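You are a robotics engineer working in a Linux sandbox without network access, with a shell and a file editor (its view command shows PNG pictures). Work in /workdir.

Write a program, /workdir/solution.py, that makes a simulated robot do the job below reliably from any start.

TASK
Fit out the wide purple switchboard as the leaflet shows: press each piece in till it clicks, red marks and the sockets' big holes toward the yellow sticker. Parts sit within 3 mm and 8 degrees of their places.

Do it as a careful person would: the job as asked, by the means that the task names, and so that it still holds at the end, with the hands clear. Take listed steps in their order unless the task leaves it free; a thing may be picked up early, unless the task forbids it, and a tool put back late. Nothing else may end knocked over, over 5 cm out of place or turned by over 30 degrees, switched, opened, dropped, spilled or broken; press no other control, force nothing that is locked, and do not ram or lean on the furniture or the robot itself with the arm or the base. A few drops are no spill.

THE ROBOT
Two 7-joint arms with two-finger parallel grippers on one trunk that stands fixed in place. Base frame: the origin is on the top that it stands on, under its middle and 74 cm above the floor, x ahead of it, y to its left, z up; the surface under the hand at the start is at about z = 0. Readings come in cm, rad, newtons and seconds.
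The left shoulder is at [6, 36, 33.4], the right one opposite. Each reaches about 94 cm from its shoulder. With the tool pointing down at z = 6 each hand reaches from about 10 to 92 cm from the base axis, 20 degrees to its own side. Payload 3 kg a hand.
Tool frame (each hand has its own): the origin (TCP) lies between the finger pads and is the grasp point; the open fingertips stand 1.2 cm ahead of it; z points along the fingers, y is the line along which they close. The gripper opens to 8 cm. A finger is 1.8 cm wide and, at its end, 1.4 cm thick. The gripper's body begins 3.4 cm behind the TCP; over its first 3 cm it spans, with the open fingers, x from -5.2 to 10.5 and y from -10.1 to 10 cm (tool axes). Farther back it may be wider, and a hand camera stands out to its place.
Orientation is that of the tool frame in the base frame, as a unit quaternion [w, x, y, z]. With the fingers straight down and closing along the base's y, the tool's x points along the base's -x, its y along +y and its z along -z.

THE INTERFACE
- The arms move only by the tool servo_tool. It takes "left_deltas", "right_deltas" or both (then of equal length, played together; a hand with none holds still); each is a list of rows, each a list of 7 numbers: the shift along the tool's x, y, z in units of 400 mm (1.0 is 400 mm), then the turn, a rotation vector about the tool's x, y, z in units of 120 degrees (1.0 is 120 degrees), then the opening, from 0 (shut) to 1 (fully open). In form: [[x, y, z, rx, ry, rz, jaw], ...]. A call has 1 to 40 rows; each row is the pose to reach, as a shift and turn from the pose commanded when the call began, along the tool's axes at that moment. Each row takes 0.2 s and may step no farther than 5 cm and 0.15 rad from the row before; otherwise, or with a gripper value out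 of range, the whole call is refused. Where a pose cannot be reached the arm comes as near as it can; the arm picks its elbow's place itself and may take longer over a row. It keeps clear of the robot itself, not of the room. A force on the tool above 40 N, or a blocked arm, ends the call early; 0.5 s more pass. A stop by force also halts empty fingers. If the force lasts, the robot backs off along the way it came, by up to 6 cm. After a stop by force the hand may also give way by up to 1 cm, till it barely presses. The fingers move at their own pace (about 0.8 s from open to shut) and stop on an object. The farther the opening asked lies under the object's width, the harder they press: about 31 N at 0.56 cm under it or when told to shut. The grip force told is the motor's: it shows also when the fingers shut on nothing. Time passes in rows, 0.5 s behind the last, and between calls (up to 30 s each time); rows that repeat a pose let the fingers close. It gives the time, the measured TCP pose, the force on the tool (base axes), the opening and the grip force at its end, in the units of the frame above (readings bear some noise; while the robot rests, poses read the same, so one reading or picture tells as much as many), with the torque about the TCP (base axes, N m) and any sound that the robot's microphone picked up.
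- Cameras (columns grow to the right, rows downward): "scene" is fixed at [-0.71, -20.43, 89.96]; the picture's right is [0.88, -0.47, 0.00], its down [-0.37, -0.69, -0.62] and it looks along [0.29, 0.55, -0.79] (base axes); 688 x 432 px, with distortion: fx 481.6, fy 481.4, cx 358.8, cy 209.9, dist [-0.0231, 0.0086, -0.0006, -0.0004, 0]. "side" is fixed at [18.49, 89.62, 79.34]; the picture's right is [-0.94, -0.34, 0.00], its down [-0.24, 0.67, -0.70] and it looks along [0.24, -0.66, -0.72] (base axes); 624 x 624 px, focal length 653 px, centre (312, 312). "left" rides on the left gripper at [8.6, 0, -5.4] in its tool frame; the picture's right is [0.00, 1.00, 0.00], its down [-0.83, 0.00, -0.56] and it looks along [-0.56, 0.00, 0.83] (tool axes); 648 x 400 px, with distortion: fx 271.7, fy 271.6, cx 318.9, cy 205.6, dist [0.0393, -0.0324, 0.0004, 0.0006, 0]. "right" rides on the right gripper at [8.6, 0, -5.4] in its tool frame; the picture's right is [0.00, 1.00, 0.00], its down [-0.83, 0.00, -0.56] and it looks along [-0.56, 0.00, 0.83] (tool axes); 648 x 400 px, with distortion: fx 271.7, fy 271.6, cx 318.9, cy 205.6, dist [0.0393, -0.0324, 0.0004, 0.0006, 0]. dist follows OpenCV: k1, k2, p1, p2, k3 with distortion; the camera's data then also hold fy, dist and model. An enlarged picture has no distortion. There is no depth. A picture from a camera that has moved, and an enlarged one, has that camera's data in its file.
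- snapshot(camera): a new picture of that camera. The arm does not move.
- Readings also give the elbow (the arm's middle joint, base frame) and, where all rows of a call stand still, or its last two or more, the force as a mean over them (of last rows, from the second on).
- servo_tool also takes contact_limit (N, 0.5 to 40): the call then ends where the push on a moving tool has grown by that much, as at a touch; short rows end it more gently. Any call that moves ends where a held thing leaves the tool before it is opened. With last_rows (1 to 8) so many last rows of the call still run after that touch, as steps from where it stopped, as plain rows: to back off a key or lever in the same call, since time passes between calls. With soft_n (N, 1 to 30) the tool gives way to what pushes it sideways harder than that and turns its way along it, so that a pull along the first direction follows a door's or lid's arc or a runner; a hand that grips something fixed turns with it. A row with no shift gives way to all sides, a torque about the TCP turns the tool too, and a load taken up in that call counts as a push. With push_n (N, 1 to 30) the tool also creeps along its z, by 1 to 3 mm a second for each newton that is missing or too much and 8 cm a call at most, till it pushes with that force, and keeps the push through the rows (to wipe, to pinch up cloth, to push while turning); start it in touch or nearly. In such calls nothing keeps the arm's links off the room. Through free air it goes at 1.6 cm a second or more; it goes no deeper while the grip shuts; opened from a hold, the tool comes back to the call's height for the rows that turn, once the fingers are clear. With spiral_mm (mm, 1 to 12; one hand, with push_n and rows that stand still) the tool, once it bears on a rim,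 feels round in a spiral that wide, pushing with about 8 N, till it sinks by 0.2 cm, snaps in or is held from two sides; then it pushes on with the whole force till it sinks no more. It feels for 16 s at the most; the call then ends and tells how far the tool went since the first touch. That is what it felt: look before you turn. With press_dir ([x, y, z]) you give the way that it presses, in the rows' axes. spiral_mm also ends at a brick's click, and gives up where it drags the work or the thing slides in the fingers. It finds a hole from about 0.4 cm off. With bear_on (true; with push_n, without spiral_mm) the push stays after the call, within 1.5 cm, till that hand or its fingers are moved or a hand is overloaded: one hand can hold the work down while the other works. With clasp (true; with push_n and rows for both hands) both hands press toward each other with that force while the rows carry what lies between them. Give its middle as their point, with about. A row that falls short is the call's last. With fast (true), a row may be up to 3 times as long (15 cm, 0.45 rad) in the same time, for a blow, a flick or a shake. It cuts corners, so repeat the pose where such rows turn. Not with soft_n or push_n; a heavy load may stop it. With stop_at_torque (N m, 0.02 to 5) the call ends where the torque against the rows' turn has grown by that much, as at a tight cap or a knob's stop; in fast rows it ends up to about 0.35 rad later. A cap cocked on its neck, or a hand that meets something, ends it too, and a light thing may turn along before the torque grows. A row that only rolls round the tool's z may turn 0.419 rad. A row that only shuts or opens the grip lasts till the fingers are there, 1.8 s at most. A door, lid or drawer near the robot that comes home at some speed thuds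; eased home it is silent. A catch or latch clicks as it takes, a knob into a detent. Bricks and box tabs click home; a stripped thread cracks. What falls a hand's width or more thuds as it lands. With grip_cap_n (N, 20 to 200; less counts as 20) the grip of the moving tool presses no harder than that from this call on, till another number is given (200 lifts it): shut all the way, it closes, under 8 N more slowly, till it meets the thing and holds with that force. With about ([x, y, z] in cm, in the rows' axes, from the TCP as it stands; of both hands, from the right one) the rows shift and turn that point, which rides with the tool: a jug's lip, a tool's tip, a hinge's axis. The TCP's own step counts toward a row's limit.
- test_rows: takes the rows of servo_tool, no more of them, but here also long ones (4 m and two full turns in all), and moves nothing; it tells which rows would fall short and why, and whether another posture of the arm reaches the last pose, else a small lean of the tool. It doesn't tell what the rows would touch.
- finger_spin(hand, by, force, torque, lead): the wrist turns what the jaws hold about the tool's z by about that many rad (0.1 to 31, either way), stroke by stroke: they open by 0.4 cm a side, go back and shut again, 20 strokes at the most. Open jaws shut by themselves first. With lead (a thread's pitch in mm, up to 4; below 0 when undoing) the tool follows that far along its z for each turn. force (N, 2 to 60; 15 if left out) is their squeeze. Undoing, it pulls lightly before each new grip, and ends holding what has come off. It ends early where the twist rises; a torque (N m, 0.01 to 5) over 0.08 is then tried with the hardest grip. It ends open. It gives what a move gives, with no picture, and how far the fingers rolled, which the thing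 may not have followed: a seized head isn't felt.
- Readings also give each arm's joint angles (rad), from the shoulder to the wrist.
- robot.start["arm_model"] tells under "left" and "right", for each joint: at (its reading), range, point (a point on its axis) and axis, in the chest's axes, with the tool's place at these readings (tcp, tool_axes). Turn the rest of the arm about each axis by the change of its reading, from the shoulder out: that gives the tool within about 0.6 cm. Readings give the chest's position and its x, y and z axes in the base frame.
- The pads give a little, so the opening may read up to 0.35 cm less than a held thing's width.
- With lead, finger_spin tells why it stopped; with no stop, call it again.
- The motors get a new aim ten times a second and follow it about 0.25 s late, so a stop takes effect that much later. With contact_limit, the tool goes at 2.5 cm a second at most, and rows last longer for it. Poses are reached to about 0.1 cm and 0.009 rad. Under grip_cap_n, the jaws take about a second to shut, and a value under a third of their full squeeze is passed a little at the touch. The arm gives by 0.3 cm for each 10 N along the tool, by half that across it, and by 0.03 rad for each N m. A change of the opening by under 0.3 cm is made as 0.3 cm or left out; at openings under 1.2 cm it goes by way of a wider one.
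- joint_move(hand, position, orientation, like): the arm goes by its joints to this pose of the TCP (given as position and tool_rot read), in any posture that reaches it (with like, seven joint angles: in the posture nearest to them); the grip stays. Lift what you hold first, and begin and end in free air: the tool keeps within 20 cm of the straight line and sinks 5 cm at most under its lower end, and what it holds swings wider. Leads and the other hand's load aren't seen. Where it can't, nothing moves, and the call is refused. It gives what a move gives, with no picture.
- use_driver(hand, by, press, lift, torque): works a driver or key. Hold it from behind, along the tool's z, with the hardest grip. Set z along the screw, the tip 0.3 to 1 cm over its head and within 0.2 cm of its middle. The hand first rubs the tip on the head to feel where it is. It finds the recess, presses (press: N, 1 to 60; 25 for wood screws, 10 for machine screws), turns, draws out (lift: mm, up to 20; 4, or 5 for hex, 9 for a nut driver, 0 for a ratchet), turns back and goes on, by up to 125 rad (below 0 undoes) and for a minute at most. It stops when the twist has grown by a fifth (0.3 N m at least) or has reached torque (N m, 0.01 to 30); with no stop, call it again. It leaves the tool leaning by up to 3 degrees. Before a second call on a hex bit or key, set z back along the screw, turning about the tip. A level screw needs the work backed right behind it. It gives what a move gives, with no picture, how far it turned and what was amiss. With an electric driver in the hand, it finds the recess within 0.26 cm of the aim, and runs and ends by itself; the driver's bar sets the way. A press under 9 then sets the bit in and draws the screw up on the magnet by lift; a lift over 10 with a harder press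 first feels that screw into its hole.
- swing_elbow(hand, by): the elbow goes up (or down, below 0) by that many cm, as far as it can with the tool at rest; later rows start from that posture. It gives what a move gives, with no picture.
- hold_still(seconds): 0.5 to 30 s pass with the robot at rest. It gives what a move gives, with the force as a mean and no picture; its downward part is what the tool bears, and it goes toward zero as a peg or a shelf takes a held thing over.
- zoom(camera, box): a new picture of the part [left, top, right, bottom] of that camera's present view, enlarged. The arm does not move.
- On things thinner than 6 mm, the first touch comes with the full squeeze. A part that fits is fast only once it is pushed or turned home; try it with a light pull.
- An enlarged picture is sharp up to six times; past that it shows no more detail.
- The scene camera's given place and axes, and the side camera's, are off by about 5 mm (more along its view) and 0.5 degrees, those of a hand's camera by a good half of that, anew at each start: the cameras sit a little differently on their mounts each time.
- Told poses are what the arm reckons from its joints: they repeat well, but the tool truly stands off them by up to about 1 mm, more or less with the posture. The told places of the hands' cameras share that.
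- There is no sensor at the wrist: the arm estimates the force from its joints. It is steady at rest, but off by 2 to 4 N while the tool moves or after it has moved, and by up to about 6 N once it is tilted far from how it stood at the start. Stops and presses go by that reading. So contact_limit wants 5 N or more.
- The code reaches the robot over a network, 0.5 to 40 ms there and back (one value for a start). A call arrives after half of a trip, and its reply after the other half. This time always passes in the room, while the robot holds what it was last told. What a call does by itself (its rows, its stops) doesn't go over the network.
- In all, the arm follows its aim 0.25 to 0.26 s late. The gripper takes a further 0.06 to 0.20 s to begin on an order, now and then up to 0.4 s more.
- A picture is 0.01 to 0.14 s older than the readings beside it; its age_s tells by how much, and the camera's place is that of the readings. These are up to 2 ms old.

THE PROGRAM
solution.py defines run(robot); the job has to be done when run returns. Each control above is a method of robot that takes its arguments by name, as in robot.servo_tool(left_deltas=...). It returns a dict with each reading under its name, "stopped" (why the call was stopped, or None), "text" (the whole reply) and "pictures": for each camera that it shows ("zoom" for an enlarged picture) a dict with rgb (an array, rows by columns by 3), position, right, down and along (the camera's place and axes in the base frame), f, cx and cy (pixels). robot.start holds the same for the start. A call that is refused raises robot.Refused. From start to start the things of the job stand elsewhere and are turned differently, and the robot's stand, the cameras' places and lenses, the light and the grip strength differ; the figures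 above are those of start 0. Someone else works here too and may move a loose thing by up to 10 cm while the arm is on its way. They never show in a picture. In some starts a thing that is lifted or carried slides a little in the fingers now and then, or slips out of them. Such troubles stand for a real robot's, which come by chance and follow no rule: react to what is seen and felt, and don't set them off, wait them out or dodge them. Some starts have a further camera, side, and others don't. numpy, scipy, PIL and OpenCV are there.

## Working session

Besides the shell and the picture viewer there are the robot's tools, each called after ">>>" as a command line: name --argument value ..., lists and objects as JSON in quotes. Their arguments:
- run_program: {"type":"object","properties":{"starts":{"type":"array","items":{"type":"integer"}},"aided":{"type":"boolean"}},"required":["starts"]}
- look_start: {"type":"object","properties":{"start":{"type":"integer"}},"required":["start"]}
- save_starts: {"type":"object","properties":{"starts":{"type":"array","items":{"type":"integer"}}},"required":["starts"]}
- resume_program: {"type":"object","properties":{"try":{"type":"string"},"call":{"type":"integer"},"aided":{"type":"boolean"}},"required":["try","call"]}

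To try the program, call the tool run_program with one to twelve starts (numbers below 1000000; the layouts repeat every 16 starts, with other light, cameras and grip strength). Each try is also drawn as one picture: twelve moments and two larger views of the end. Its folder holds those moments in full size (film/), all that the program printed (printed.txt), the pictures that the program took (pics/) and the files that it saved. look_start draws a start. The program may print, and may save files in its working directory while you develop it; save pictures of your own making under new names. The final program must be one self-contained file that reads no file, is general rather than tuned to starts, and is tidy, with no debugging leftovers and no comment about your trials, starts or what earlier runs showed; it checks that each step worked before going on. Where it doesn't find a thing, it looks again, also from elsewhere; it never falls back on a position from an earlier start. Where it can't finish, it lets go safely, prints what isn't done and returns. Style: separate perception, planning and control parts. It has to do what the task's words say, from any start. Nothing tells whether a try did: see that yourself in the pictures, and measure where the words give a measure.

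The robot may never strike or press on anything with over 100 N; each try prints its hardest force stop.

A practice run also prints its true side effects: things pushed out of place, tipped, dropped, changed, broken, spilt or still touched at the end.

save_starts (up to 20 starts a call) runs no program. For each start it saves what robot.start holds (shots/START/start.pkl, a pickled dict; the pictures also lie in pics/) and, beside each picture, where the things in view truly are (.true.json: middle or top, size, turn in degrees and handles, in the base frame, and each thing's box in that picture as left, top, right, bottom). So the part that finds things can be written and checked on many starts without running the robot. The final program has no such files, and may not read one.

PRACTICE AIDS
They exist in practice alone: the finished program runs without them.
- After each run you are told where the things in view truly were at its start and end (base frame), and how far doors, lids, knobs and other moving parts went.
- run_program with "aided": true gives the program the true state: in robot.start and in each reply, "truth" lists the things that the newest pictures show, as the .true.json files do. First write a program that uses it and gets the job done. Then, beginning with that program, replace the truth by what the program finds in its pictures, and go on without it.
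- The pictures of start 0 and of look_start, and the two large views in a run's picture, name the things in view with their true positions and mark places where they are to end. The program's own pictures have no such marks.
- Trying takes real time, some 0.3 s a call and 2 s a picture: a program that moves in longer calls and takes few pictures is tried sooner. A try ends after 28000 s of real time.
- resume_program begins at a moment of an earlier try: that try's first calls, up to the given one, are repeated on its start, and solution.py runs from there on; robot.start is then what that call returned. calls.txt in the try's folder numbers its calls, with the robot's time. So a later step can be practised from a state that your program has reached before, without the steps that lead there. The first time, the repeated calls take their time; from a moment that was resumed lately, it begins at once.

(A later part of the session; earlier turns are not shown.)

```bash
cd /workdir; cat src/f_reach.py src/g_plan.py
```

```text
# ======================================================================================================
# Planning: postures and the room that they need
# ======================================================================================================

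class Solids:
    """Boxes in the base frame, from pairs of a frame (or many frames) and the boxes that ride on it."""

    def __init__(self, things):
        turns, centres, halves = [], [], []
        for frames, boxes in things:
            frames = np.reshape(frames, (-1, 4, 4))
            turns.append(np.repeat(frames[:, :3, :3], len(boxes), axis=0))
            centres.append((boxes[:, 0] @ frames[:, :3, :3].transpose(0, 2, 1) + frames[:, None, :3, 3]).reshape(-1, 3))
            halves.append(np.tile(boxes[:, 1], (len(frames), 1)))
        self.turns, self.centres, self.halves = map(np.concatenate, (turns, centres, halves))

    def distances(self, points):
        """From each point to each box; below zero inside it."""
        local = (points @ self.turns.transpose(1, 0, 2).reshape(3, -1)).reshape(*points.shape[:-1], len(self.centres), 3)
        beyond = abs(local - np.einsum("mi,mij->mj", self.centres, self.turns)) - self.halves
        return np.linalg.norm(np.maximum(beyond, 0), axis=-1) + np.minimum(beyond.max(-1), 0)

    def gap(self, other, limit=4.0):
        """The least room between these boxes and the other's, by separating axes; limit at the most."""
        mine, theirs = np.nonzero(other.distances(self.centres) < np.linalg.norm(self.halves, axis=1)[:, None] + limit)
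        if not len(mine):
            return limit
        a, b = self.turns[mine].transpose(0, 2, 1), other.turns[theirs].transpose(0, 2, 1)
        axes = unit(np.concatenate([a, b, np.cross(a[:, :, None], b[:, None]).reshape(-1, 9, 3)], axis=1))
        room = abs(axes @ (self.centres[mine] - other.centres[theirs])[..., None])
        for sides, halves in ((a, self.halves[mine]), (b, other.halves[theirs])):
            room -= abs(axes @ sides.transpose(0, 2, 1)) @ halves[..., None]
        room[np.linalg.norm(axes, axis=-1) < 0.5] = -np.inf
        return min(limit, room.max(1).min())


class Chain:
    """The kinematics of one arm. A posture is a row of seven joint angles."""

    def __init__(self, start, name):
        model = start["arm_model"][name]
        self.shoulder = np.array(start["chest position"]) + np.array(model["point"][1]) @ np.array(start["chest axes"])
        self.low, self.high = np.array(model["range"]).T
        self.signs = np.where(np.arange(7) % 2, 1, np.sign(model["axis"][0][2]))
        self.link = ARM_BALLS[:, 0].astype(int)

    def forward(self, postures):
        """The tool's poses and the centres of the arm's balls."""
        angles = np.atleast_2d(postures) * self.signs
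        turns = [rot(2, np.zeros(len(angles)))]
        for joint in range(7):
            turns.append(turns[-1] @ rot(1 if joint % 2 else 2, angles[:, joint]))
        elbow = turns[3] @ UPPER_ARM
        wrist = elbow + turns[4] @ FOREARM
        tool = wrist + turns[6] @ WRIST
        origins = [0 * elbow] * 4 + [elbow - turns[4] @ UPPER_ARM, wrist - turns[5] @ (UPPER_ARM + FOREARM),
                                     wrist - turns[6] @ (UPPER_ARM + FOREARM),
                                     tool - turns[7] @ (UPPER_ARM + FOREARM + WRIST)]
        balls = np.einsum("knij,kj->nki", np.array(turns)[self.link], ARM_BALLS[:, 1:4])
        tools = np.tile(np.eye(4), (len(angles), 1, 1))
        tools[:, :3, :3], tools[:, :3, 3] = turns[7], tool + self.shoulder
        return tools, balls + np.array(origins)[self.link].transpose(1, 0, 2) + self.shoulder

    def postures(self, tool):
        """Postures that reach the pose, over the last joint's range in four branches; NaN where there is none."""
        q7 = np.linspace(self.low[6], self.high[6], 145) * self.signs[6]
        sixth = tool[:3, :3] @ rot(2, -q7)
        wrist = tool[:3, 3] - sixth @ WRIST - self.shoulder
        upper, fore = np.linalg.norm(UPPER_ARM), np.linalg.norm(FOREARM)
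        found = []
        with np.errstate(invalid="ignore"):
            bend = np.arccos(((wrist ** 2).sum(1) - upper ** 2 - fore ** 2) / (2 * upper * fore))
            q4 = np.arctan2(*UPPER_ARM[::2]) - np.arctan2(*FOREARM[::2]) + bend
            in_fourth, in_sixth = rot(1, -q4) @ UPPER_ARM + FOREARM, np.einsum("nji,nj->ni", sixth, wrist)
            swing = np.arccos(in_fourth[:, 2] / np.hypot(in_sixth[:, 0], in_sixth[:, 2]))
            for wrist_side, shoulder_side in itertools.product((1, -1), (1, -1)):
                q6 = (wrist_side * swing - np.arctan2(in_sixth[:, 0], in_sixth[:, 2]) + 1.8) % (2 * np.pi) - 1.8
                in_fifth = np.einsum("nij,nj->ni", rot(1, q6), in_sixth) * np.sign(in_fourth[:, :1])
                q5 = -np.arctan2(in_fifth[:, 1], in_fifth[:, 0])
                third = shoulder_side * sixth @ rot(1, -q6) @ rot(2, -q5) @ rot(1, -q4)
                q1, q3 = np.arctan2(third[:, 1, 2], third[:, 0, 2]), np.arctan2(third[:, 2, 1], -third[:, 2, 0])
                q2 = shoulder_side * np.arccos(np.clip(shoulder_side * third[:, 2, 2], -1, 1))
                found.append(np.stack([q1, q2, q3, q4, q5, q6, q7], 1) * self.signs)
        return np.concatenate(found)

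    def slack(self, postures):
        """How far the postures keep from the joints' limits."""
        return np.nan_to_num(np.minimum(postures - self.low, self.high - postures).min(-1), nan=-1)

    def folded_up(self, twist):
        """A posture high above the work, pointing ahead; twist turns the shoulder's housings."""
        return np.array([twist, -0.2, -twist, 1.1, 0, 2.2, 0]) * self.signs


OTHER = {"left": "right", "right": "left"}
UNSEEN = Shape().solid((120, 0, 14), (200, 400, 28)).solid((117, 0, 50), (100, 400, 200)).boxes
WALL = Shape().solid((50, 0, 50), (100, 400, 200)).boxes
HAND = Solids([(np.eye(4), HAND_BOXES)])


class Room:
    """Tells how freely one arm moves while the other stands still."""

    def __init__(self, chains, name, idle_posture, world, without=()):
        self.name, self.chain = name, chains[name]
        other_tool, (self.other_balls,) = chains[OTHER[name]].forward(idle_posture)
        large = [(np.eye(4), FIXTURES), (other_tool, HAND_BOXES)] + world.large_things()
        if world.leaflets:
            large.append((pose(X * max(carry(leaflet, Y * LEAFLET_SIZE[1])[0] for leaflet in world.leaflets)), WALL))
        else:
            large.append((np.eye(4), UNSEEN))
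        self.large = Solids([(frame, boxes[:len(FIXTURES)]) for frame, boxes in large])
        self.all = Solids(large + world.small_things(without))

    def hand_gap(self, tools, bulk):
        return Solids([(np.asarray(tools) @ offset, boxes) for offset, boxes in bulk]).gap(self.all)

    def arm_gap(self, postures):
        """For each posture the least room of the links, and that between the hand and the robot."""
        tools, balls = self.chain.forward(postures)
        link, radius = self.chain.link, ARM_BALLS[:, 4]
        gaps = [(self.large.distances(balls[:, link > 2]).min(-1) - radius[link > 2]).min(-1)]
        other = np.broadcast_to(self.other_balls, balls.shape)
        for mine, those, theirs in ((link > 2, other, link >= 0), (link > 4, balls, link < 3)):
            between = np.linalg.norm(balls[:, mine, None] - those[:, None, theirs], axis=-1)
            gaps.append((between - radius[mine, None] - radius[theirs]).min((1, 2)))
            local = (those[:, theirs] - tools[:, None, :3, 3]) @ tools[:, :3, :3]
            gaps.append((HAND.distances(local).min(-1) - radius[theirs]).min(-1))
        return np.min(gaps, axis=0)

    def best_posture(self, tools, near):
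        """A posture for the first pose from which the arm can go on through the others, and its cost."""
        track = []
        for tool in tools:
            postures = self.chain.postures(tool)
            postures = postures[self.chain.slack(postures) > 0.04]
            if not len(postures):
                return None, np.inf
            track.append(postures[cdist(track[-1], postures).argmin(1)] if track else postures[::len(postures) // 30 + 1])
        track = np.array(track)
        stride = abs(np.diff(track, axis=0, prepend=track[:1])).max((0, 2))
        gap = self.arm_gap(track.reshape(-1, 7)).reshape(len(tools), -1).min(0)
        cost = (4 * np.maximum(0.3 - self.chain.slack(track).min(0), 0) + 0.6 * np.maximum(4 - gap, 0) + stride
                + 0.2 * abs(track[0] - near).max(1) + 0.15 * (track[-1][:, [2, 4]] ** 2).sum(1))
        cost[(gap < 0.5) | (stride > 1)] = np.inf
        return track[0, cost.argmin()], cost.min()

    def free_between(self, start, goal, bulk, hand_margin, arm_margin):
        steps = np.linspace(start, goal, int(abs(goal - start).max() / 0.06) + 2)
        tools = self.chain.forward(steps)[0]
        points = tools[:, :3, 3]
        way = unit(points[-1] - points[0])
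        along = np.clip((points - points[0]) @ way, 0, np.linalg.norm(points[-1] - points[0]))
        return (np.linalg.norm(points - points[0] - along[:, None] * way, axis=1).max() < 18
                and points[:, 2].min() > points[[0, -1], 2].min() - 4
                and self.hand_gap(tools, bulk) >= hand_margin and self.arm_gap(steps).min() >= arm_margin)

    def paths(self, start, goal, bulk):
        """Lists of postures that lead to the goal along straight joint moves, the short ones first."""
        hand_margin = min(2.5, self.hand_gap(self.chain.forward([start, goal])[0], bulk) - 0.3)
        arm_margin = min(2.5, self.arm_gap([start, goal]).min() - 0.3)

        def free(a, b):
            return self.free_between(a, b, bulk, hand_margin, arm_margin)

        if free(start, goal):
            yield [goal]
        random = np.random.default_rng(0)
        vias = start + random.uniform(0, 1, (500, 1)) * (goal - start)
        vias += random.normal(size=vias.shape) * random.uniform(0.05, 0.7, (500, 1))
        vias = vias[self.chain.slack(vias) > 0.06]
        vias = vias[self.arm_gap(vias) > arm_margin + 1]
        from_start, to_goal = [], []
        for via in sorted(vias, key=lambda via: np.linalg.norm(via - start) + np.linalg.norm(via - goal)):
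            first, last = free(start, via), free(via, goal)
            if first and last:
                yield [via, goal]
            elif first or last:
                (from_start if first else to_goal).append(via)
        pairs = sorted(itertools.product(from_start, to_goal), key=lambda pair: np.linalg.norm(pair[0] - pair[1]))
        yield from ([*pair, goal] for pair in pairs[:200] if free(*pair))


# ======================================================================================================
# Planning: grasps and transfers
# ======================================================================================================

HOLD_DEPTH = 0.55      # how far ahead of the TCP the held point lies
HOVER = 3.0            # the length of the straight way in to a stop
TRAVEL_HEIGHT = 14.0
WORK_MIDDLE = np.array([32.0, 5, 0])


@dataclass(eq=False)
class Grasp:
    hold: np.ndarray    # the part's pose in the tool's frame as the fingers come in
    held: np.ndarray    # and once they have squared it
    width: float
    span: float         # the room that it takes between the fingers as they come in
    fits: bool          # whether the part can be set into its place with it
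    cost: float


def grasps_of(kind):
    """All grasps across the part, the plain ones first. Leaning and skewed ones are for cramped spots."""
    def hold(yaw, pitch, roll):
        return inverse(pose(Z * kind.grip, downward(yaw * DEG, pitch * DEG) @ rot(0, roll * DEG)) @ pose(-Z * HOLD_DEPTH))

    grasps = []
    yaws, skews = (range(0, 360, 30), (0,)) if kind is KNOB else (range(0, 360, 90), (0, -15, 15, -30, 30))
    for yaw, pitch, roll, skew in itertools.product(yaws, range(-45, 46, 15), (0, -8, 8), skews):
        lengthwise = yaw % 180 == 0
        width = kind.size[lengthwise]
        room = (width + 1.8 * np.sin(abs(skew) * DEG)) / np.cos(skew * DEG)
        fits = pitch == roll == skew == 0 and (lengthwise or kind.size != NARROW)
        if room < FULL_OPENING - 1.2:
            cost = abs(pitch) / 20 + 3 * bool(roll) + abs(skew) / 4
            grasps.append(Grasp(hold(yaw + skew, pitch, roll), hold(yaw, pitch, 0), width, room, fits, cost))
    return sorted(grasps, key=lambda grasp: grasp.cost)


GRASPS = {kind: grasps_of(kind) for kind in KINDS}


def bulk_of(opening, kind=None, hold=None):
    """The hand and what it holds, as pairs of a pose in the tool's frame and the boxes that ride on it."""
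    hand = [(np.eye(4), np.concatenate([HAND_BOXES, finger_boxes(opening)]))]
    return hand + [(hold, kind.shape.boxes)] if kind else hand


def entry_depth(kind):
    """How far the fingers set the part into its place before they let go."""
    return 0.3 if kind.size in (NARROW, SQUARE) else 0.6


@dataclass
class Stop:
    """A pose to work at. The arm travels to the posture above it, and the hand comes in by way of hover."""
    tool: np.ndarray
    hover: np.ndarray
    above: np.ndarray
    posture: np.ndarray
    opening: float
    cost: float


@dataclass
class Transfer:
    """One part brought by one hand to a target: its place, or a spot from which it is easier to take."""
    name: str
    part: Part
    grasp: Grasp
    idle: np.ndarray
    pick: Stop
    target: np.ndarray = None
    drop: Stop = None
    place: Place = None

    @property
    def cost(self):
        return self.grasp.cost + self.pick.cost + (self.drop.cost if self.drop else 0)


class Planner:
    """Chooses hand, grasp and postures. It avoids what has failed before."""

    def __init__(self, start, world):
        self.chains = {name: Chain(start, name) for name in OTHER}
        self.world = world
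        self.failures = []

    def idle_posture(self, name, point=None):
        """Where the arm waits while the other works at the point: its shoulder's housings turned aside."""
        chain = self.chains[name]
        if point is None or np.linalg.norm((point - chain.shoulder)[:2]) > 30:
            point = WORK_MIDDLE
        return chain.folded_up(np.clip(np.arctan2(*(point - chain.shoulder)[1::-1]), -2, 2))

    def fixed_things(self):
        return [(np.eye(4), FIXTURES[1:4])] + [(pose(chain.shoulder), FOOT) for chain in self.chains.values()]

    def room(self, name, idle, without=()):
        return Room(self.chains, name, idle, self.world, without)

    def viewpoint(self, point, postures):
        """The hand that best looks straight down from the point, its posture, and that of the other arm."""
        found = []
        for name, yaw in itertools.product(OTHER, np.arange(4) * np.pi / 2):
            idle = self.idle_posture(OTHER[name], point)
            room, turn = self.room(name, idle), downward(yaw, CAMERA_SLANT)
            tool = pose(point - turn @ CAMERA[:3, 3], turn)
            posture, cost = room.best_posture([tool], postures[name])
            if cost < np.inf and room.hand_gap(tool, bulk_of(FULL_OPENING)) > 2.5:
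                found.append((cost + 2 * abs(np.sin(yaw)), name, posture, idle))
        return min(found, key=lambda entry: entry[0])[1:] if found else None

    def ways_in(self, room, tool):
        """Pairs of a hover pose and a pose above it, with what they cost."""
        point = tool[:3, 3]
        outward, inward = unit(np.array([point - room.chain.shoulder, WORK_MIDDLE - point]) * (1, 1, 0))
        backs = [Z] if tool[2, 2] < -0.999 else [Z, -tool[:3, 2]]
        for aside, back in itertools.product((0 * Z, 6 * outward, 6 * inward, 12 * inward), backs):
            hover = pose(HOVER * back) @ tool
            rise = back * (TRAVEL_HEIGHT - hover[2, 3]) / back[2]
            yield hover, pose(rise + aside) @ hover, np.linalg.norm(aside) / 15

    def stop(self, room, kind, hold, frame, openings, near, margin=0.2):
        """How the hand gets to hold the part at this frame, or None."""
        tool, best = frame @ inverse(hold), None
        gaps = [room.hand_gap(tool, bulk_of(opening)) for opening in openings]
        risks = [5 * max(0.4 - gap, 0) + 0.8 * index if gap >= margin else np.inf for index, gap in enumerate(gaps)]
        if min(risks) == np.inf or room.best_posture([tool], near)[1] == np.inf:
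            return None
        opening = openings[np.argmin(risks)]
        empty, loaded = bulk_of(opening), bulk_of(opening, kind, hold)
        for hover, above, cost in self.ways_in(room, tool):
            if best and best.cost < cost + 1.5:
                break
            way = [between(hover, above, share) for share in (0, 0.2, 0.4, 0.6, 0.8, 1)]
            if min(room.hand_gap(between(tool, hover, 0.5), empty), room.hand_gap(way, loaded)) >= margin:
                posture, effort = room.best_posture([above, hover, tool], near)
                cost += effort + 0.5 * max(3 - room.hand_gap(above, loaded), 0)
                if cost < (best.cost if best else np.inf):
                    best = Stop(tool, hover, above, posture, opening, cost)
        if best:
            clutter = Solids([(tool, empty[0][1])]).distances(self.world.clutter).min(initial=9)
            best.cost += min(risks) + 6 * np.clip(1.2 - clutter, 0, 1.2) + 4 * sum(
                name == room.name and np.all(np.less(apart(where, tool), (3, 0.2))) for name, where in self.failures)
        return best

    def pick(self, room, idle, part, grasp, near):
        stop = self.stop(room, part.kind, grasp.hold, part.frame, (grasp.span + 1.2, grasp.span + 0.7), near)
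        return stop and Transfer(room.name, part, grasp, idle, stop)

    def picks(self, part, postures, grasps, without=()):
        """The ways to take the part with these grasps, leaving out those far worse than the best."""
        idles = {name: self.idle_posture(OTHER[name], part.frame[:3, 3]) for name in OTHER}
        rooms = [self.room(name, idle, (part, *without)) for name, idle in idles.items()]
        found = []
        for grasp, room in itertools.product(grasps, rooms):
            if grasp.cost + 0.5 > min((pick.cost for pick in found), default=np.inf):
                break
            pick = self.pick(room, idles[room.name], part, grasp, postures[room.name])
            if pick:
                found.append(pick)
        return sorted(found, key=lambda pick: pick.cost)

    def set_in(self, pick, place):
        """The ways to go on from the pick and set the part into the place."""
        kind, room = place.kind, self.room(pick.name, pick.idle, (pick.part,))
        for half_turns in range(1 if kind.marked else 2):
            target = level(place.point, np.pi * half_turns)
            entered = self.world.board @ raised(target, kind.sink - entry_depth(kind))
            stop = self.stop(room, kind, pick.grasp.hold, entered, [pick.grasp.width + 0.6], pick.pick.posture, 0)
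            if stop:
                yield replace(pick, target=target, drop=stop, place=place)

    def put_down(self, pick, frame):
        """The way to go on from the pick and set the part down on the top, if the hand can."""
        room = self.room(pick.name, pick.idle, (pick.part,))
        stop = self.stop(room, pick.part.kind, pick.grasp.held, frame, [pick.grasp.width + 1], pick.pick.posture)
        return stop and replace(pick, target=frame, drop=stop)

    def direct(self, part, place, postures):
        grasps = [grasp for grasp in GRASPS[part.kind] if grasp.fits]
        return [way for pick in self.picks(part, postures, grasps) for way in self.set_in(pick, place)]

    def free_spots(self, part):
        """Bare spots on the top between the arms, the roomy and handy ones first."""
        spots = grid(np.arange(18, 46, 3), span(33, 3), [1.0])
        spots = spots[abs(spots[:, 1] - self.world.board[1, 3]) < 32]
        room = Solids(self.world.large_things() + self.world.small_things((part,))).distances(spots).min(-1)
        room = np.minimum(room, cdist(spots[:, :2], self.world.clutter[:, :2]).min(1, initial=99))
        order = np.argsort(0.5 * np.maximum(8 - room, 0) + np.linalg.norm(spots - WORK_MIDDLE, axis=1) / 15)
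        chosen = []
        for spot in spots[order][room[order] > 4.2] * (1, 1, 0):
            if all(np.linalg.norm(spot - other) > 5 for other in chosen):
                chosen.append(spot)
        return chosen

    def by_way_of_the_top(self, part, place, postures):
        """The best way to move the part to a spot from which it can go to its place, and the cost of both legs."""
        picks = self.picks(part, postures, GRASPS[part.kind])[:6]
        best, least, lying = None, np.inf, part.frame
        for count, spot in enumerate(self.free_spots(part)[:10] if picks else []):
            if count >= 2 and best:
                break
            for yaw in yaw_of(self.world.board) + np.arange(8 if part.kind.marked else 4) * np.pi / 4:
                part.frame = level(spot, yaw)
                onward = min((way.cost for way in self.direct(part, place, postures)), default=np.inf)
                for pick, half_turns in itertools.product(picks, range(1 if part.kind.marked else 2)):
                    way = pick.cost + onward + 0.5 < least and self.put_down(pick, level(spot, yaw + np.pi * half_turns))
                    if way and way.cost + onward < least:
                        best, least = way, way.cost + onward
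        part.frame = lying
        return best, least

    def clearing(self, part, postures):
        """A transfer that takes away a neighbour which keeps the fingers from the part."""
        near = [other for other in self.world.loose if other is not part and apart(other.frame, part.frame)[0] < 14]
        if self.picks(part, postures, GRASPS[part.kind], near):
            for other in sorted(near, key=lambda other: apart(other.frame, part.frame)[0]):
                own_place = next(place for place in PLACES[::-1] if place.kind is other.kind)
                way, _ = self.by_way_of_the_top(other, own_place, postures)
                if way:
                    return way
        return None

    def transfer(self, place, postures, working):
        """The next transfer toward filling the place; working is the hand that moved last."""
        parts = [part for part in self.world.loose if part.kind is place.kind]
        ways = [(way, way.cost + (way.name != working)) for part in parts for way in self.direct(part, place, postures)]
        for part in sorted(parts, key=lambda part: np.linalg.norm(part.frame[:3, 3] - WORK_MIDDLE)):
            if min((cost for _, cost in ways), default=np.inf) > 7 and not any(way and not way.place for way, _ in ways):
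                way, cost = self.by_way_of_the_top(part, place, postures)
                ways.append((way, cost + 2))
        way = min(ways, key=lambda entry: entry[1], default=(None,))[0]
        return way or next(filter(None, (self.clearing(part, postures) for part in parts)), None)

    def renewed(self, transfer, near):
        """The same transfer for the world as it is now known, or None if it cannot be done any more."""
        room = self.room(transfer.name, transfer.idle, (transfer.part,))
        pick = self.pick(room, transfer.idle, transfer.part, transfer.grasp, near)
        return pick and self.onward(replace(transfer, pick=pick.pick))

    def onward(self, transfer):
        """The transfer with its second half planned anew, or None."""
        if transfer.place:
            return min(self.set_in(transfer, transfer.place), key=lambda way: way.cost, default=None)
        return self.put_down(transfer, transfer.target)

    def aside(self, transfer):
        """The best way to put the held part down anywhere, or None."""
        frames = [level(spot, yaw) for spot in self.free_spots(transfer.part)[:6] for yaw in np.arange(8) * np.pi / 4]
        ways = (self.put_down(replace(transfer, place=None), frame) for frame in frames)
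        return min(filter(None, ways), key=lambda way: way.cost, default=None)
```

```bash
cd /workdir; cat src/h_hand.py src/i_job.py
```

```text
# ======================================================================================================
# Control: one arm with its gripper and camera
# ======================================================================================================

SHIFT_UNIT, TURN_UNIT, MOST_ROWS = 40.0, 120 * DEG, 40
GENTLE = 12    # N; the push at which a move near the work stops


class Setback(Exception):
    """A step did not go as planned."""


class Hand:
    def __init__(self, robot, name):
        self.robot, self.name = robot, name
        self.camera = View(robot.start["pictures"][name])
        self.mount, self.calibrated = np.eye(4), False
        self.way_out = []
        self.read(robot.start)
        self.jaw = min(self.opening, FULL_OPENING)

    def read(self, reply):
        w, x, y, z = reply[self.name + "_tool_rot"]
        self.tool = pose(reply[self.name + "_position"], Rotation.from_quat([x, y, z, w]).as_matrix())
        self.posture = np.array(reply[self.name + "_joint angles"])
        self.opening = reply[self.name + "_opening"]
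        self.force = np.array(reply[self.name + "_wrist_force"])
        self.heard = str(reply.get("heard") or "")

    def play(self, poses, **options):
        """Takes the tool through the poses, one a row. Tells whether it got to the end without a stop."""
        for first in range(0, len(poses), MOST_ROWS):
            steps = inverse(self.tool) @ np.array(poses[first:first + MOST_ROWS])
            rows = np.c_[steps[:, :3, 3] / SHIFT_UNIT, rotvec(steps[:, :3, :3]) / TURN_UNIT,
                         np.full(len(steps), self.jaw / FULL_OPENING)]
            reply = self.robot.servo_tool(**{self.name + "_deltas": rows.tolist()}, **options)
            self.read(reply)
            if reply["stopped"]:
                return False
        return True

    def way(self, *targets, step=3.0):
        """Rows along straight lines from the tool through the targets."""
        poses = [self.tool]
        for target in targets:
            distance, angle = apart(poses[-1], target)
            shares = np.linspace(0, 1, int(max(distance / step, angle / 0.12)) + 2)[1:]
            poses += [between(poses[-1], target, share) for share in shares]
        return poses[1:]

    def move(self, *targets, **options):
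        """Goes through the targets, which should be clear of everything."""
        if not self.play(self.way(*targets) + [targets[-1]], **options):
            raise Setback(f"the {self.name} hand met something on its way")
        self.check_at(targets[-1])

    def check_at(self, target):
        distance, angle = apart(self.tool, target)
        if distance > 0.5 or angle > 3 * DEG:
            raise Setback(f"the {self.name} hand fell short by {distance:.1f} cm")

    def withdraw(self):
        """Goes back out the way that it came in."""
        way = [target for target in self.way_out if target[2, 3] > self.tool[2, 3] + 0.3]
        if way:
            self.move(*way)
        self.way_out = []

    def holds(self):
        return self.jaw == 0 and self.opening > 0.6

    def feel_toward(self, *targets, limit, step):
        """Creeps through the targets till something pushes back. Tells whether it did."""
        return not self.play(self.way(*targets, step=step), contact_limit=limit)

    def set_opening(self, opening):
        self.jaw = min(opening, FULL_OPENING)
        self.play([self.tool])

    def jump(self, posture, tool):
        x, y, z, w = Rotation.from_matrix(tool[:3, :3]).as_quat().tolist()
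        reply = self.robot.joint_move(hand=self.name, position=tool[:3, 3].tolist(), orientation=[w, x, y, z],
                                      like=posture.tolist())
        self.read(reply)
        if reply["stopped"]:
            raise Setback(f"the {self.name} arm was stopped: {reply['stopped']}")

    def pixels(self, points):
        """Where the points lie in the whole picture of the hand's camera."""
        return self.camera.project(carry(self.camera.frame @ inverse(self.tool @ CAMERA @ self.mount), points))

    def zoom(self, box):
        picture = self.robot.zoom(camera=self.name, box=[int(round(edge)) for edge in box])["pictures"]["zoom"]
        view = View(picture, self.mount)
        self.tool = view.told @ inverse(CAMERA)
        return view

    def look(self, points):
        """A picture enlarged round the points."""
        size = self.camera.size
        pixels = np.clip(self.pixels(points), 0, size)
        half = size / 2 * np.clip((np.ptp(pixels, axis=0) + 12) / size, 1 / 6, 1).max()
        middle = np.clip((pixels.min(0) + pixels.max(0)) / 2, half, size - half)
        return self.zoom(np.r_[middle - half, middle + half])

    def look_all_over(self):
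        half = self.camera.size / 2
        return [self.zoom(np.r_[corner * (half - 8), half + corner * (half - 8) + 8]) for corner in grid((0, 1), (0, 1))]

    def fingers(self):
        return self.tool, finger_boxes(self.opening)

    def calibrate(self):
        """Finds how the camera sits on its mount from where it sees the open fingers."""
        mount = camera_mount(self.look(carry(self.tool, grid((-1, 1), (-6, 6), (-0.7, 1.2)))), self.opening)
        self.calibrated = mount is not None
        if self.calibrated:
            self.mount = mount


# ======================================================================================================
# Control: the job
# ======================================================================================================

VIEWPOINTS = np.array([(32, -6, 52), (32, 42, 52), (43, 18, 50), (43, 54, 50), (43, -18, 50), (22, 14, 50),
                       (22, 58, 52), (22, -16, 52)], float)
CLEARANCE = 0.5       # between a part and the rim while it is lined up
CATCH = 0.15          # how far above its seat a part rests before it clicks
PRESSES = (28, 33, 37)
ATTEMPTS = 8


class Lost(Setback):
    """The room is not as the program knows it."""


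class Job:
    def __init__(self, robot):
        self.robot = robot
        self.hands = {name: Hand(robot, name) for name in OTHER}
        self.world = World()
        self.planner = Planner(robot.start, self.world)
        self.working = "right"
        self.surveys = 0

    def postures(self):
        return {name: hand.posture for name, hand in self.hands.items()}

    def open_places(self):
        return [place for place in PLACES if place not in self.world.fitted]

    # ---- Getting about

    def travel(self, hand, goal, transfer=None):
        """Brings the arm to the posture; transfer is that of the part it holds."""
        held = (transfer.part.kind, transfer.grasp.held) if transfer else ()
        room = self.planner.room(hand.name, self.hands[OTHER[hand.name]].posture, [transfer.part] if transfer else ())
        for refusals in range(5):
            if abs(hand.posture - goal).max() < 0.12:
                return
            paths = room.paths(hand.posture, goal, bulk_of(hand.opening, *held))
            path = next(itertools.islice(paths, refusals, None), None)
            if path is None:
                break
            with contextlib.suppress(self.robot.Refused):
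                for posture in path:
                    hand.jump(posture, room.chain.forward(posture)[0][0])
                return
        raise Setback(f"the {hand.name} arm finds no free way")

    def take_up_position(self, name, posture, idle):
        self.travel(self.hands[OTHER[name]], idle)
        self.travel(self.hands[name], posture)
        self.working = name
        return self.hands[name]

    def rise(self):
        """Lifts both hands from where they start to above everything on the top."""
        for hand in self.hands.values():
            lifted = raised(hand.tool, 3)
            hand.jaw = FULL_OPENING
            hand.move(lifted, pose(np.clip(lifted[:3, 3], (-np.inf, -np.inf, 42), (48, np.inf, np.inf)), lifted[:3, :3]))
            hand.calibrate()

    # ---- Looking

    def look_down_from(self, point):
        """Views of the top and the fingers in them, or None if no hand gets there."""
        viewpoint = self.planner.viewpoint(point, self.postures())
        if viewpoint is None:
            return None
        hand = self.take_up_position(*viewpoint)
        if hand.jaw < FULL_OPENING:
            hand.set_opening(FULL_OPENING)
        if not hand.calibrated:
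            hand.calibrate()
        return hand.look_all_over(), hand.fingers()

    def survey(self):
        """Finds the board, the leaflets and the loose parts, from as many points as that takes."""
        world, sights, parts, searched = self.world, [], [], 0
        wanted = [place.kind for place in self.open_places()]
        self.surveys += 1
        for point in VIEWPOINTS + 2 * (self.surveys > 1) * rot(2, 2.4 * self.surveys)[:, 0]:
            with contextlib.suppress(Setback):
                sights += filter(None, [self.look_down_from(point)])
            if len(sights) < 2 or not (searched or self.find_large_things(sights)):
                continue
            for views, fingers in sights[searched:]:
                screens = [fingers, *self.planner.fixed_things(), *world.large_things()]
                parts += find_parts(views, screens) + find_parts_on_board(views, fingers, world)
            searched = len(sights)
            world.loose = likeliest(parts, wanted)
            if sum(part.score > SURE for part in world.loose) == len(wanted):
                break
        if not searched:
            raise Lost("the switchboard and its leaflet are not to be seen")
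        world.clutter = find_clutter(sights, self.planner.fixed_things(), world)

    def find_large_things(self, sights):
        fits = [find_board(views, self.world.fitted, [fingers]) for views, fingers in sights]
        board = max(filter(None, fits), key=lambda fit: fit.seen, default=None)
        leaflets = find_leaflets(sights)
        if board and leaflets:
            self.world.board, self.world.leaflets = on_the_top(board.frame), leaflets
        return bool(board and leaflets)

    def review(self, hand, part):
        """Looks closely at the part and what lies round it, and notes where they are."""
        world = self.world
        views = [hand.look(part.kind.bounds(part.frame, 5))]
        screens = [hand.fingers(), *world.large_things()]
        seen = part_near(part.kind, part.frame, views, 2, 20 * DEG, screens)
        if seen.outline < 0.6:
            world.loose.remove(part)
            raise Lost(f"the {part.kind.name} is not where it was")
        if seen.kind is not part.kind:
            raise Lost(f"a {seen.kind.name} was taken for a {part.kind.name}")
        part.frame = seen.frame
        for other in world.loose:
            if other is not part and views[0].shows(other.frame[:3, 3]):
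                seen = part_near(other.kind, other.frame, views, 1, 0, screens)
                if seen.kind is other.kind and seen.score > LIKELY:
                    other.frame = seen.frame

    def sight_board(self, view, screens, reach=0.6, swing=0.0):
        fit = board_near(self.world.board, self.world.fitted, [view], reach, swing, screens)
        found = fit.support > 0.45 and fit.seen > 25
        if found:
            self.world.board = fit.frame
        return found

    def sight_held(self, hand, kind, hold, around):
        """How the part sits in the fingers, from a picture that also takes in these points, with that picture."""
        view = hand.look(np.r_[kind.bounds(hand.tool @ hold, 1), around])
        fit = part_in_hand(kind, hold, view, hand.opening)
        if fit.support < 0.45:
            raise Setback(f"the {kind.name} does not sit in the fingers as it should")
        return inverse(hand.tool) @ fit.frame, view, [hand.fingers(), (fit.frame, kind.shape.boxes)]

    # ---- Moving a part

    def come_in(self, hand, stop, end, limit=GENTLE):
        """Goes from above the stop to the pose end. Tells whether the hand met something."""
        hand.way_out = [stop.hover, stop.above]
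        if hand.feel_toward(stop.above, stop.hover, limit=GENTLE, step=0.5):
            raise Lost(f"something is in the way of the {hand.name} hand")
        return hand.feel_toward(end, limit=limit, step=0.3)

    def take(self, transfer):
        """Picks the part up. Gives the transfer as it stands after a close look."""
        hand, part = self.take_up_position(transfer.name, transfer.pick.posture, transfer.idle), transfer.part
        self.review(hand, part)
        transfer = self.planner.renewed(transfer, hand.posture)
        if transfer is None:
            raise Setback(f"the {part.kind.name} has to be taken in another way")
        pick, grasp = transfer.pick, transfer.grasp
        if abs(hand.posture - pick.posture).max() > 0.6:
            self.travel(hand, pick.posture)
        hand.set_opening(pick.opening)
        if self.come_in(hand, pick, pick.tool):
            raise Lost(f"the fingers met something beside the {part.kind.name}")
        hand.check_at(pick.tool)
        hand.set_opening(0)
        if not grasp.width - 0.45 < hand.opening < grasp.span + 0.25:
            hand.set_opening(pick.opening)
            raise Lost(f"the fingers did not close on the {part.kind.name}")
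        return transfer

    def set_down(self, hand, transfer):
        drop = transfer.drop
        self.travel(hand, drop.posture, transfer)
        self.come_in(hand, drop, raised(drop.tool, -0.1), limit=7)
        if hand.tool[2, 3] > drop.tool[2, 3] + 1:
            raise Lost("the spot for the part is not bare")
        transfer.part.frame = transfer.target
        hand.set_opening(drop.opening)
        hand.withdraw()

    def bring_to_board(self, hand, transfer):
        """Carries the part to above its place. Gives the transfer for the board as found, and the hold."""
        kind, hold = transfer.part.kind, transfer.grasp.held
        for _ in range(3):
            self.travel(hand, transfer.drop.posture, transfer)
            planned = self.world.board
            hold, view, screens = self.sight_held(hand, kind, hold, carry(planned, grid((-14, 14), (-8, 8), [0])))
            if not (self.sight_board(view, screens, 1.5, 2 * DEG) or self.sight_board(view, screens, 11, 20 * DEG)):
                raise Lost("the switchboard is not where it was")
            if np.all(np.less(apart(planned, self.world.board), (1.5, 4 * DEG))):
                return transfer, hold
            transfer = self.planner.onward(transfer)
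            if transfer is None:
                break
        raise Lost("the switchboard has moved")

    def set_in(self, hand, transfer, hold):
        """Lines the part up with its place and lowers it into it."""
        kind, entry = transfer.part.kind, entry_depth(transfer.part.kind)

        def tool_for(height, offset=(0, 0)):
            return self.world.board @ pose((*offset, height)) @ transfer.target @ inverse(hold)

        def sight():
            around = carry(self.world.board, grid((-4.5, 4.5), (-4.5, 4.5), [0]) + (*transfer.place.point[:2], 0))
            new_hold, view, screens = self.sight_held(hand, kind, hold, around)
            if not self.sight_board(view, screens):
                raise Lost("the switchboard is not where it was")
            return new_hold

        stop = replace(transfer.drop, hover=tool_for(kind.sink + HOVER))
        if self.come_in(hand, stop, tool_for(kind.sink + CLEARANCE + 0.2)):
            raise Lost(f"the {kind.name} met something above its place")
        offsets = [(0, 0), (0, 0), (0.12, 0), (-0.12, 0), (0, 0.12), (0, -0.12)]
        for _ in range(12):
            hold = sight()
            lined_up = tool_for(kind.sink + CLEARANCE, offsets[0])
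            if not np.all(np.less(apart(hand.tool, lined_up), (0.45, 2.5 * DEG))):
                hand.feel_toward(lined_up, limit=GENTLE, step=0.3)
                continue
            hand.feel_toward(lined_up, lined_up, tool_for(kind.sink - entry, offsets.pop(0)), limit=7, step=0.15)
            hold = sight()
            if (inverse(self.world.board @ transfer.target) @ hand.tool @ hold)[2, 3] < kind.sink - 0.13:
                return hold
            if not offsets:
                break
            hand.move(raised(hand.tool, CLEARANCE))
        raise Setback(f"the {kind.name} does not go into its place")

    def height_in_place(self, hand, transfer):
        """How far above its seat the part stands in its place."""
        kind, seat = transfer.part.kind, self.world.board @ transfer.target
        view = hand.look(kind.bounds(seat, 2.5))
        if not self.sight_board(view, [hand.fingers(), (raised(seat, 0.3), kind.shape.boxes)]):
            raise Lost("the switchboard is not where it was")
        seat = self.world.board @ transfer.target
        fit = part_in_place(kind, seat, view, [hand.fingers(), *self.world.large_things()])
        error = inverse(seat) @ fit.frame
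        if fit.support < 0.45 or np.linalg.norm(error[:2, 3]) > 0.3 or abs(yaw_of(error)) > 7 * DEG:
            raise Lost(f"the {kind.name} does not stand in its place")
        return error[2, 3]

    def press_home(self, hand, transfer):
        """Lets the part go and presses on it with the fingertips till it clicks."""
        kind, upright = transfer.part.kind, inverse(transfer.grasp.held)[:3, :3]

        def tool_for(height):
            return self.world.board @ transfer.target @ pose(Z * (kind.crown + TIP + height), upright)

        hand.set_opening(transfer.drop.opening)
        hand.move(raised(hand.tool, 1.8))
        height = self.height_in_place(hand, transfer)
        for force in PRESSES:
            hand.set_opening(kind.straddle)
            hand.feel_toward(tool_for(height + 1), tool_for(height + 0.25), limit=GENTLE, step=0.4)
            hand.feel_toward(tool_for(-0.4 - force / 30), limit=force, step=0.08)
            clicked = "snap" in hand.heard or "click" in hand.heard
            hand.jaw = transfer.drop.opening
            hand.move(tool_for(2.3))
            height = self.height_in_place(hand, transfer)
            if height < (0.12 if clicked else 0.05):
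                return
        raise Setback(f"the {kind.name} does not click home")

    def carry_out(self, transfer):
        hand = self.hands[transfer.name]
        try:
            transfer = self.take(transfer)
            hand.withdraw()
            if transfer.place:
                transfer, hold = self.bring_to_board(hand, transfer)
                self.set_in(hand, transfer, hold)
                self.press_home(hand, transfer)
                self.world.loose.remove(transfer.part)
                self.world.fitted.append(transfer.place)
                hand.withdraw()
            else:
                self.set_down(hand, transfer)
        except Setback:
            self.planner.failures.append((transfer.name, transfer.pick.tool))
            self.free_hand(hand, transfer)
            raise

    def free_hand(self, hand, transfer):
        """Backs out of whatever the hand was doing and puts down what it holds."""
        for _ in range(3):
            with contextlib.suppress(Setback):
                hand.withdraw()
                way = hand.holds() and self.planner.aside(transfer)
                if way:
                    self.set_down(hand, way)
                if not hand.holds():
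                    return

    # ---- The whole

    def fill(self, place):
        setbacks = 0
        for _ in range(3 * ATTEMPTS):
            try:
                transfer = self.planner.transfer(place, self.postures(), self.working)
                if transfer is None:
                    raise Lost(f"no {place.kind.name} is to be seen where it can be taken")
                self.carry_out(transfer)
            except Setback as setback:
                print(f"Setback: {setback}.")
                setbacks += 1
                if setbacks == ATTEMPTS or any(hand.holds() for hand in self.hands.values()):
                    raise
                if isinstance(setback, Lost):
                    self.survey()
            if place in self.world.fitted:
                return
        raise Setback(f"the {place.kind.name} cannot be brought to its place")

    def do(self):
        self.rise()
        self.survey()
        for place in PLACES:
            self.fill(place)

    def clear_hands(self):
        for name, hand in self.hands.items():
            with contextlib.suppress(Setback):
                hand.withdraw()
                self.travel(hand, self.planner.idle_posture(name))


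def run(robot):
    job = Job(robot)
    try:
        job.do()
    except (Setback, robot.Refused) as trouble:
        print(f"Stopping: {trouble}.")
    job.clear_hands()
    missing = [place.kind.name for place in job.open_places()]
    print("Not fitted: " + ", ".join(missing) + "." if missing else "All parts are fitted.")
```

```bash
cd /workdir; cat dev/lib.py dev/t13.py dev/x_survey.py dev/mont.py dev/t7.py; cat dev/plan16.sh; ls runs
```

```text
import glob,pickle,json,sys,time,os
for _f in sorted(glob.glob('/workdir/src/*.py')): exec(compile(open(_f).read(),_f,'exec'),globals())
np.set_printoptions(precision=3,suppress=True,linewidth=170)
def load(run,name):
    d=dict(pickle.load(open(f'/workdir/runs/{run}/log.pkl','rb'))[name]); d['rgb']=cv2.imread(f'/workdir/runs/{run}/{name}.png')[...,::-1]; return d
def loadpic(path):
    d={k:np.array(v) if isinstance(v,list) else v for k,v in json.load(open(path+'.json')).items()}; d['rgb']=cv2.imread(path+'.png')[...,::-1]; return d
def draw(view,items,path=None,gain=1.):
    im=np.clip(view.rgb[...,::-1]*gain,0,255).astype(np.uint8).copy()
    for it in items:
        o=Outline(it[0],it[1],view,it[2] if len(it)>2 else ())
        if not len(o.points): continue
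        off,st=o.measure(.04)
        for u,f,s in zip(o.pixels,off,st):
            cv2.circle(im,(int(round(u[0]*16)),int(round(u[1]*16))),20,(0,255,0) if s>.3 and abs(f)<1 else (0,255,255) if s>.3 else (0,0,255),-1,cv2.LINE_AA,4)
    if path: cv2.imwrite(path,im)
    return im
def desc(F): return f'{F[:3,3]} yaw {yaw_of(F)/DEG:.2f} tilt {tilt_of(F)/DEG:.2f}'
CAM=CAMERA
from truth import things
NAMES={'blue fuse':FUSE,'clip-in blank':BLANK,'clip-in socket':SOCKET,'clip-in switch':SWITCH,'fan regulator':REGULATOR,'fuse holder':HOLDER,'neon indicator':NEON,'regulator knob':KNOB}
def start_of(s): return pickle.load(open(f'/workdir/shots/{s}/start.pkl','rb'))
def leaflet_at(x,y,yaw): return level((x,y,0),yaw*DEG)@pose(-Y*9.65,rot(0,LEAFLET_SLOPE))
def true_world(s):
    w=World()
    for t in things(s):
        c=t['centre']
        if t['name'] in NAMES: w.loose.append(Part(NAMES[t['name']],level((*c[:2],0),t['yaw']*DEG)))
        elif t['name']=='wide purple switchboard': w.board=level((*c[:2],5),t['yaw']*DEG)
        elif t['name']=='switchboard leaflet': w.leaflets=[leaflet_at(*c[:2],t['yaw']),leaflet_at(c[0],c[1]-60,-90)]
    if not w.leaflets: w.leaflets=[leaflet_at(56.9,9.5,-90),leaflet_at(56.9,-50.5,-90)]
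    return w
def survey_views(run,k):
    log=pickle.load(open(f'{run}/log.pkl','rb')); vs=[]
    for i in range(4):
        d=log[f'v{k}_{i}']; T=d['told']
        vs.append(View(dict(rgb=cv2.imread(f'{run}/v{k}_{i}.png')[...,::-1],position=T[:3,3],right=T[:3,0],down=T[:3,1],along=T[:3,2],f=d['focal'][0],fy=d['focal'][1],cx=d['middle'][0]+.5,cy=d['middle'][1]+.5),d['mount']))
    return vs,[(d['tool'],finger_boxes(d['opening']))]
from lib import *
for s in map(int,sys.argv[1:]):
    run=glob.glob(f'/workdir/runs/01[23]_start{s}')[0]; w=true_world(s%16); t0=time.time()
    S=[survey_views(run,k) for k in (0,1)]; vs=S[0][0]+S[1][0]; sc=S[0][1]+S[1][1]
    b=max(filter(None,[find_board(v,(),c) for v,c in S]),key=lambda f:f.seen)
    L=find_leaflets([(v,c[0]) for v,c in S])
    print(s,'board',f'{(b.frame-w.board)[:3,3].round(1)} {(yaw_of(b.frame)-yaw_of(w.board))/DEG:.1f} {b.support:.2f}','leaf',[f'{(l-w.leaflets[0])[:2,3].round(1)} {yaw_of(l)/DEG:.0f}' for l in L])
    sc=sc+[(b.frame,BOARD.boxes),(np.eye(4),FIXTURES[1:4])]+[(l,LEAFLET.boxes) for l in L]+[(pose((6,y,0)),Shape().solid((-3,0,12),(20,15,24)).boxes) for y in(-36,36)]
    ps=sum([find_parts(v,sc) for v,c in S],[]); ch=likeliest(ps,[p.kind for p in PLACES]); out=[]
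    for p in w.loose:
        c=[q for q in ch if apart(q.frame,p.frame)[0]<1.8]; q=max(c,key=lambda q:q.score,default=None)
        if q is None: out.append(f'{p.kind.name[:6]}:NONE{p.frame[:2,3]}'); continue
        dy=(yaw_of(q.frame)-yaw_of(p.frame))/DEG; m=360 if p.kind.marked else 180; dy=(dy+m/2)%m-m/2
        out.append(f'{p.kind.name[:2]}:{q.score:.2f}'+('' if q.kind is p.kind and abs(dy)<6 else f'WRONG({q.kind.name[:2]},{dy:.0f})')+(f'd{apart(q.frame,p.frame)[0]:.1f}' if apart(q.frame,p.frame)[0]>.7 else ''))
    print('    ',*out,'FP',[(q.kind.name[:6],np.round(q.frame[:2,3]).tolist(),round(float(q.score),2)) for q in ps if q.score>.25 and all(not p.covers(q.frame[:3,3],1) for p in w.loose)],f't {time.time()-t0:.0f}')
    W=World(on_the_top(b.frame),L,ch); C=find_clutter([(v,c[0]) for v,c in S],Planner(start_of(0),W).fixed_things(),W)
    im=Overhead(S[0][0],0,.25).rgb; im2=Overhead(S[1][0],0,.25).rgb; im[:,250:]=im2[:,250:]; im=im[...,::-1].astype(np.uint8).copy()
    for c in C: cv2.circle(im,(int((c[1]+45)*4),int((c[0]+8)*4)),1,{2.5:(255,255,0),4:(0,255,0),5.5:(255,0,255)}[c[2]],-1)
    cv2.imwrite(f'/tmp/cl{s}.png',im)

import pickle,time
np.set_printoptions(precision=3,suppress=True,linewidth=170)
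def run(robot):
    hands={n:Hand(robot,n) for n in OTHER}; P=Planner(robot.start,World()); log={}
    def keep(name,v,h):
        cv2.imwrite(name+'.png',v.rgb[...,::-1].astype(np.uint8)); log[name]=dict(told=v.told,focal=v.focal,middle=v.middle,mount=h.mount,tool=h.tool,opening=h.opening,hand=h.name); pickle.dump(log,open('log.pkl','wb'))
    def travel(name,goal):
        h=hands[name]
        if abs(h.posture-goal).max()<.05: return
        room=P.room(name,hands[OTHER[name]].posture)
        for path in itertools.islice(room.paths(h.posture,goal,bulk_of(8)),4):
            try:
                for q in path:
                    t0=time.time(); h.jump(q,room.chain.forward(q)[0][0])
                return
            except robot.Refused as e: print('refused',e)
        print('NO PATH',name)
    for h in hands.values():
        x,y,z=h.tool[:3,3]
        h.move(pose((x,y,z+3),h.tool[:3,:3]),pose((min(x,48),y,max(z+3,42)),h.tool[:3,:3]))
        t0=time.time(); h.calibrate(); print('mount',h.name,h.mount[:3,3],rotvec(h.mount[:3,:3])/DEG,time.time()-t0)
    for k,pt in enumerate([(32,-6,52),(32,42,52)]):
        name,q,idle=P.viewpoint(np.array(pt,float),{n:h.posture for n,h in hands.items()})
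        travel(OTHER[name],idle); travel(name,q); h=hands[name]
        t0=time.time()
        for i,v in enumerate(h.look_all_over()): keep(f'v{k}_{i}',v,h)

    D={0: ([47.6, 9.3, 25.7], [[0.0, 0.588, -0.809, 52.25], [-1.0, 0.0, -0.0, 24.5], [0.0, 0.809, 0.588, 0.0], [0.0, 0.0, 0.0, 1.0]]), 1: ([54.1, 1.3, 25.4], [[0.017, 0.588, -0.809, 45.251], [-1.0, 0.01, -0.014, 6.132], [0.0, 0.809, 0.588, 0.0], [0.0, 0.0, 0.0, 1.0]]), 2: ([57.1, 6.1, 32.9], [[0.0, 0.588, -0.809, 52.55], [-1.0, 0.0, -0.0, 34.0], [0.0, 0.809, 0.588, 0.0], [0.0, 0.0, 0.0, 1.0]]), 3: ([62.3, -11.0, 35.8], [[0.0, 0.588, -0.809, 52.25], [-1.0, 0.0, -0.0, 14.5], [0.0, 0.809, 0.588, 0.0], [0.0, 0.0, 0.0, 1.0]]), 4: ([58.2, -7.0, 30.4], [[0.0, 0.588, -0.809, 47.25], [-1.0, 0.0, -0.0, 9.5], [0.0, 0.809, 0.588, 0.0], [0.0, 0.0, 0.0, 1.0]]), 5: ([55.7, 5.3, 30.0], [[0.052, 0.587, -0.808, 50.463], [-0.999, 0.031, -0.042, 18.995], [0.0, 0.809, 0.588, 0.0], [0.0, 0.0, 0.0, 1.0]]), 6: ([55.5, 10.0, 33.5], [[0.0, 0.588, -0.809, 52.25], [-1.0, 0.0, -0.0, 24.5], [0.0, 0.809, 0.588, 0.0], [0.0, 0.0, 0.0, 1.0]]), 7: ([62.2, -3.9, 25.6], [[0.0, 0.588, -0.809, 52.25], [-1.0, 0.0, -0.0, 14.5], [0.0, 0.809, 0.588, 0.0], [0.0, 0.0, 0.0, 1.0]]), 8: ([55.4, 8.4, 33.9], [[0.0, 0.588, -0.809, 52.25], [-1.0, 0.0, -0.0, 14.5], [0.0, 0.809, 0.588, 0.0], [0.0, 0.0, 0.0, 1.0]]), 9: ([57.7, -10.0, 27.7], [[0.0, 0.588, -0.809, 51.55], [-1.0, 0.0, -0.0, 6.1], [0.0, 0.809, 0.588, 0.0], [0.0, 0.0, 0.0, 1.0]]), 10: ([61.0, 6.5, 33.8], [[0.0, 0.588, -0.809, 52.25], [-1.0, 0.0, -0.0, 24.5], [0.0, 0.809, 0.588, 0.0], [0.0, 0.0, 0.0, 1.0]]), 11: ([62.4, -17.0, 29.0], [[-0.035, 0.587, -0.809, 51.756], [-0.999, -0.021, 0.028, 11.837], [0.0, 0.809, 0.588, 0.0], [0.0, 0.0, 0.0, 1.0]]), 12: ([56.2, 4.5, 26.8], [[0.0, 0.588, -0.809, 47.25], [-1.0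, 0.0, -0.0, 9.5], [0.0, 0.809, 0.588, 0.0], [0.0, 0.0, 0.0, 1.0]]), 13: ([60.2, -7.4, 28.2], [[0.0, 0.588, -0.809, 47.25], [-1.0, 0.0, -0.0, 9.5], [0.0, 0.809, 0.588, 0.0], [0.0, 0.0, 0.0, 1.0]]), 14: ([48.0, -7.0, 26.1], [[0.0, 0.588, -0.809, 47.25], [-1.0, 0.0, -0.0, 9.5], [0.0, 0.809, 0.588, 0.0], [0.0, 0.0, 0.0, 1.0]]), 15: ([61.4, -0.8, 31.5], [[-0.017, 0.588, -0.809, 51.551], [-1.0, -0.01, 0.014, 15.068], [0.0, 0.809, 0.588, 0.0], [0.0, 0.0, 0.0, 1.0]])}
    L=np.array(min(D.values(),key=lambda e:np.linalg.norm(np.array(e[0])-robot.start['right_position']))[1])
    room=P.room(name,idle); q,c=room.best_posture([pose((36,L[1,3]-5,36),downward(0,-0.1))],h.posture)
    travel(name,q); keep('leaf',h.look(carry(L,grid((-21,21),(0,33),[0]))),h); keep('above',h.look(carry(L,grid((10,21),(0,14),[0]))),h)
import cv2,numpy as np,sys
out=sys.argv[1]; n=int(sys.argv[2]); fs=sys.argv[3:]
ims=[cv2.imread(f) for f in fs]
for f,i in zip(fs,ims): cv2.putText(i,f.split('/')[-1][:-4],(4,16),0,.55,(0,255,255),1)
H=max(i.shape[0] for i in ims); W=max(i.shape[1] for i in ims)
ims=[cv2.copyMakeBorder(i,0,H-i.shape[0],0,W-i.shape[1],0) for i in ims]
while len(ims)%n: ims.append(np.zeros_like(ims[0]))
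M=np.vstack([np.hstack(ims[k:k+n]) for k in range(0,len(ims),n)])
if M.shape[1]>1500: M=cv2.resize(M,None,fx=1500/M.shape[1],fy=1500/M.shape[1],interpolation=cv2.INTER_AREA)
cv2.imwrite(out,M)
from lib import *
for s in map(int,sys.argv[1:]):
    w=true_world(s); d=start_of(s); P=Planner(d,w); q={h:P.idle_posture(h) for h in OTHER}; working='right'; t0=time.time(); out=[]
    for pl in PLACES:
        for k in range(3):
            if not any(p.kind is pl.kind for p in w.loose): out.append(f'{pl.kind.name[:6]}:unknown'); w.fitted.append(pl); break
            tr=P.transfer(pl,q,working)
            if tr is None: out.append(f'{pl.kind.name[:6]}:FAIL{[p.frame[:2,3] for p in w.loose if p.kind is pl.kind]}'); w.fitted.append(pl); break
            room=P.room(tr.name,tr.idle,(tr.part,)); n=[len(next(room.paths(a,b,bulk_of(8)),[])) for a,b in((q[tr.name],tr.pick.posture),(tr.pick.posture,tr.drop.posture))]
            out.append(f"{pl.kind.name[:6]}:{tr.name[0]}{tr.cost:.1f}"+('' if n==[1,1] else str(n))+('' if tr.place else f' STAGE{tr.part.frame[:2,3]}c{tr.grasp.cost:.1f}'))
            working=tr.name; q={tr.name:tr.drop.posture,OTHER[tr.name]:tr.idle}
            if tr.place: w.loose.remove(tr.part); w.fitted.append(pl); break
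            tr.part.frame=tr.target
    print(s,round(time.time()-t0),'s',' '.join(out))
python3 t7.py 0 1 2 3 4 5 6 7 > /tmp/a & python3 t7.py 8 9 10 11 12 13 14 15 >/tmp/b; wait; cat /tmp/a /tmp/b | sed 's/\[[12], [12]\]//g; s/socket:/so:/g; s/switch:/sw:/g; s/regula:/re:/; s/fuse h:/fh:/g; s/neon i:/ne:/g; s/blank:/bl:/g; s/STAGE/S/g'
002_start0
003_start3
004_start0
005_start0
006_start0
007_start0
008_start0
009_start0
010_start0
011_start0
011_start2
012_start16
012_start17
012_start18
012_start19
012_start20
012_start21
012_start22
012_start23
013_start24
013_start25
013_start26
013_start27
013_start28
013_start29
013_start30
013_start31
```

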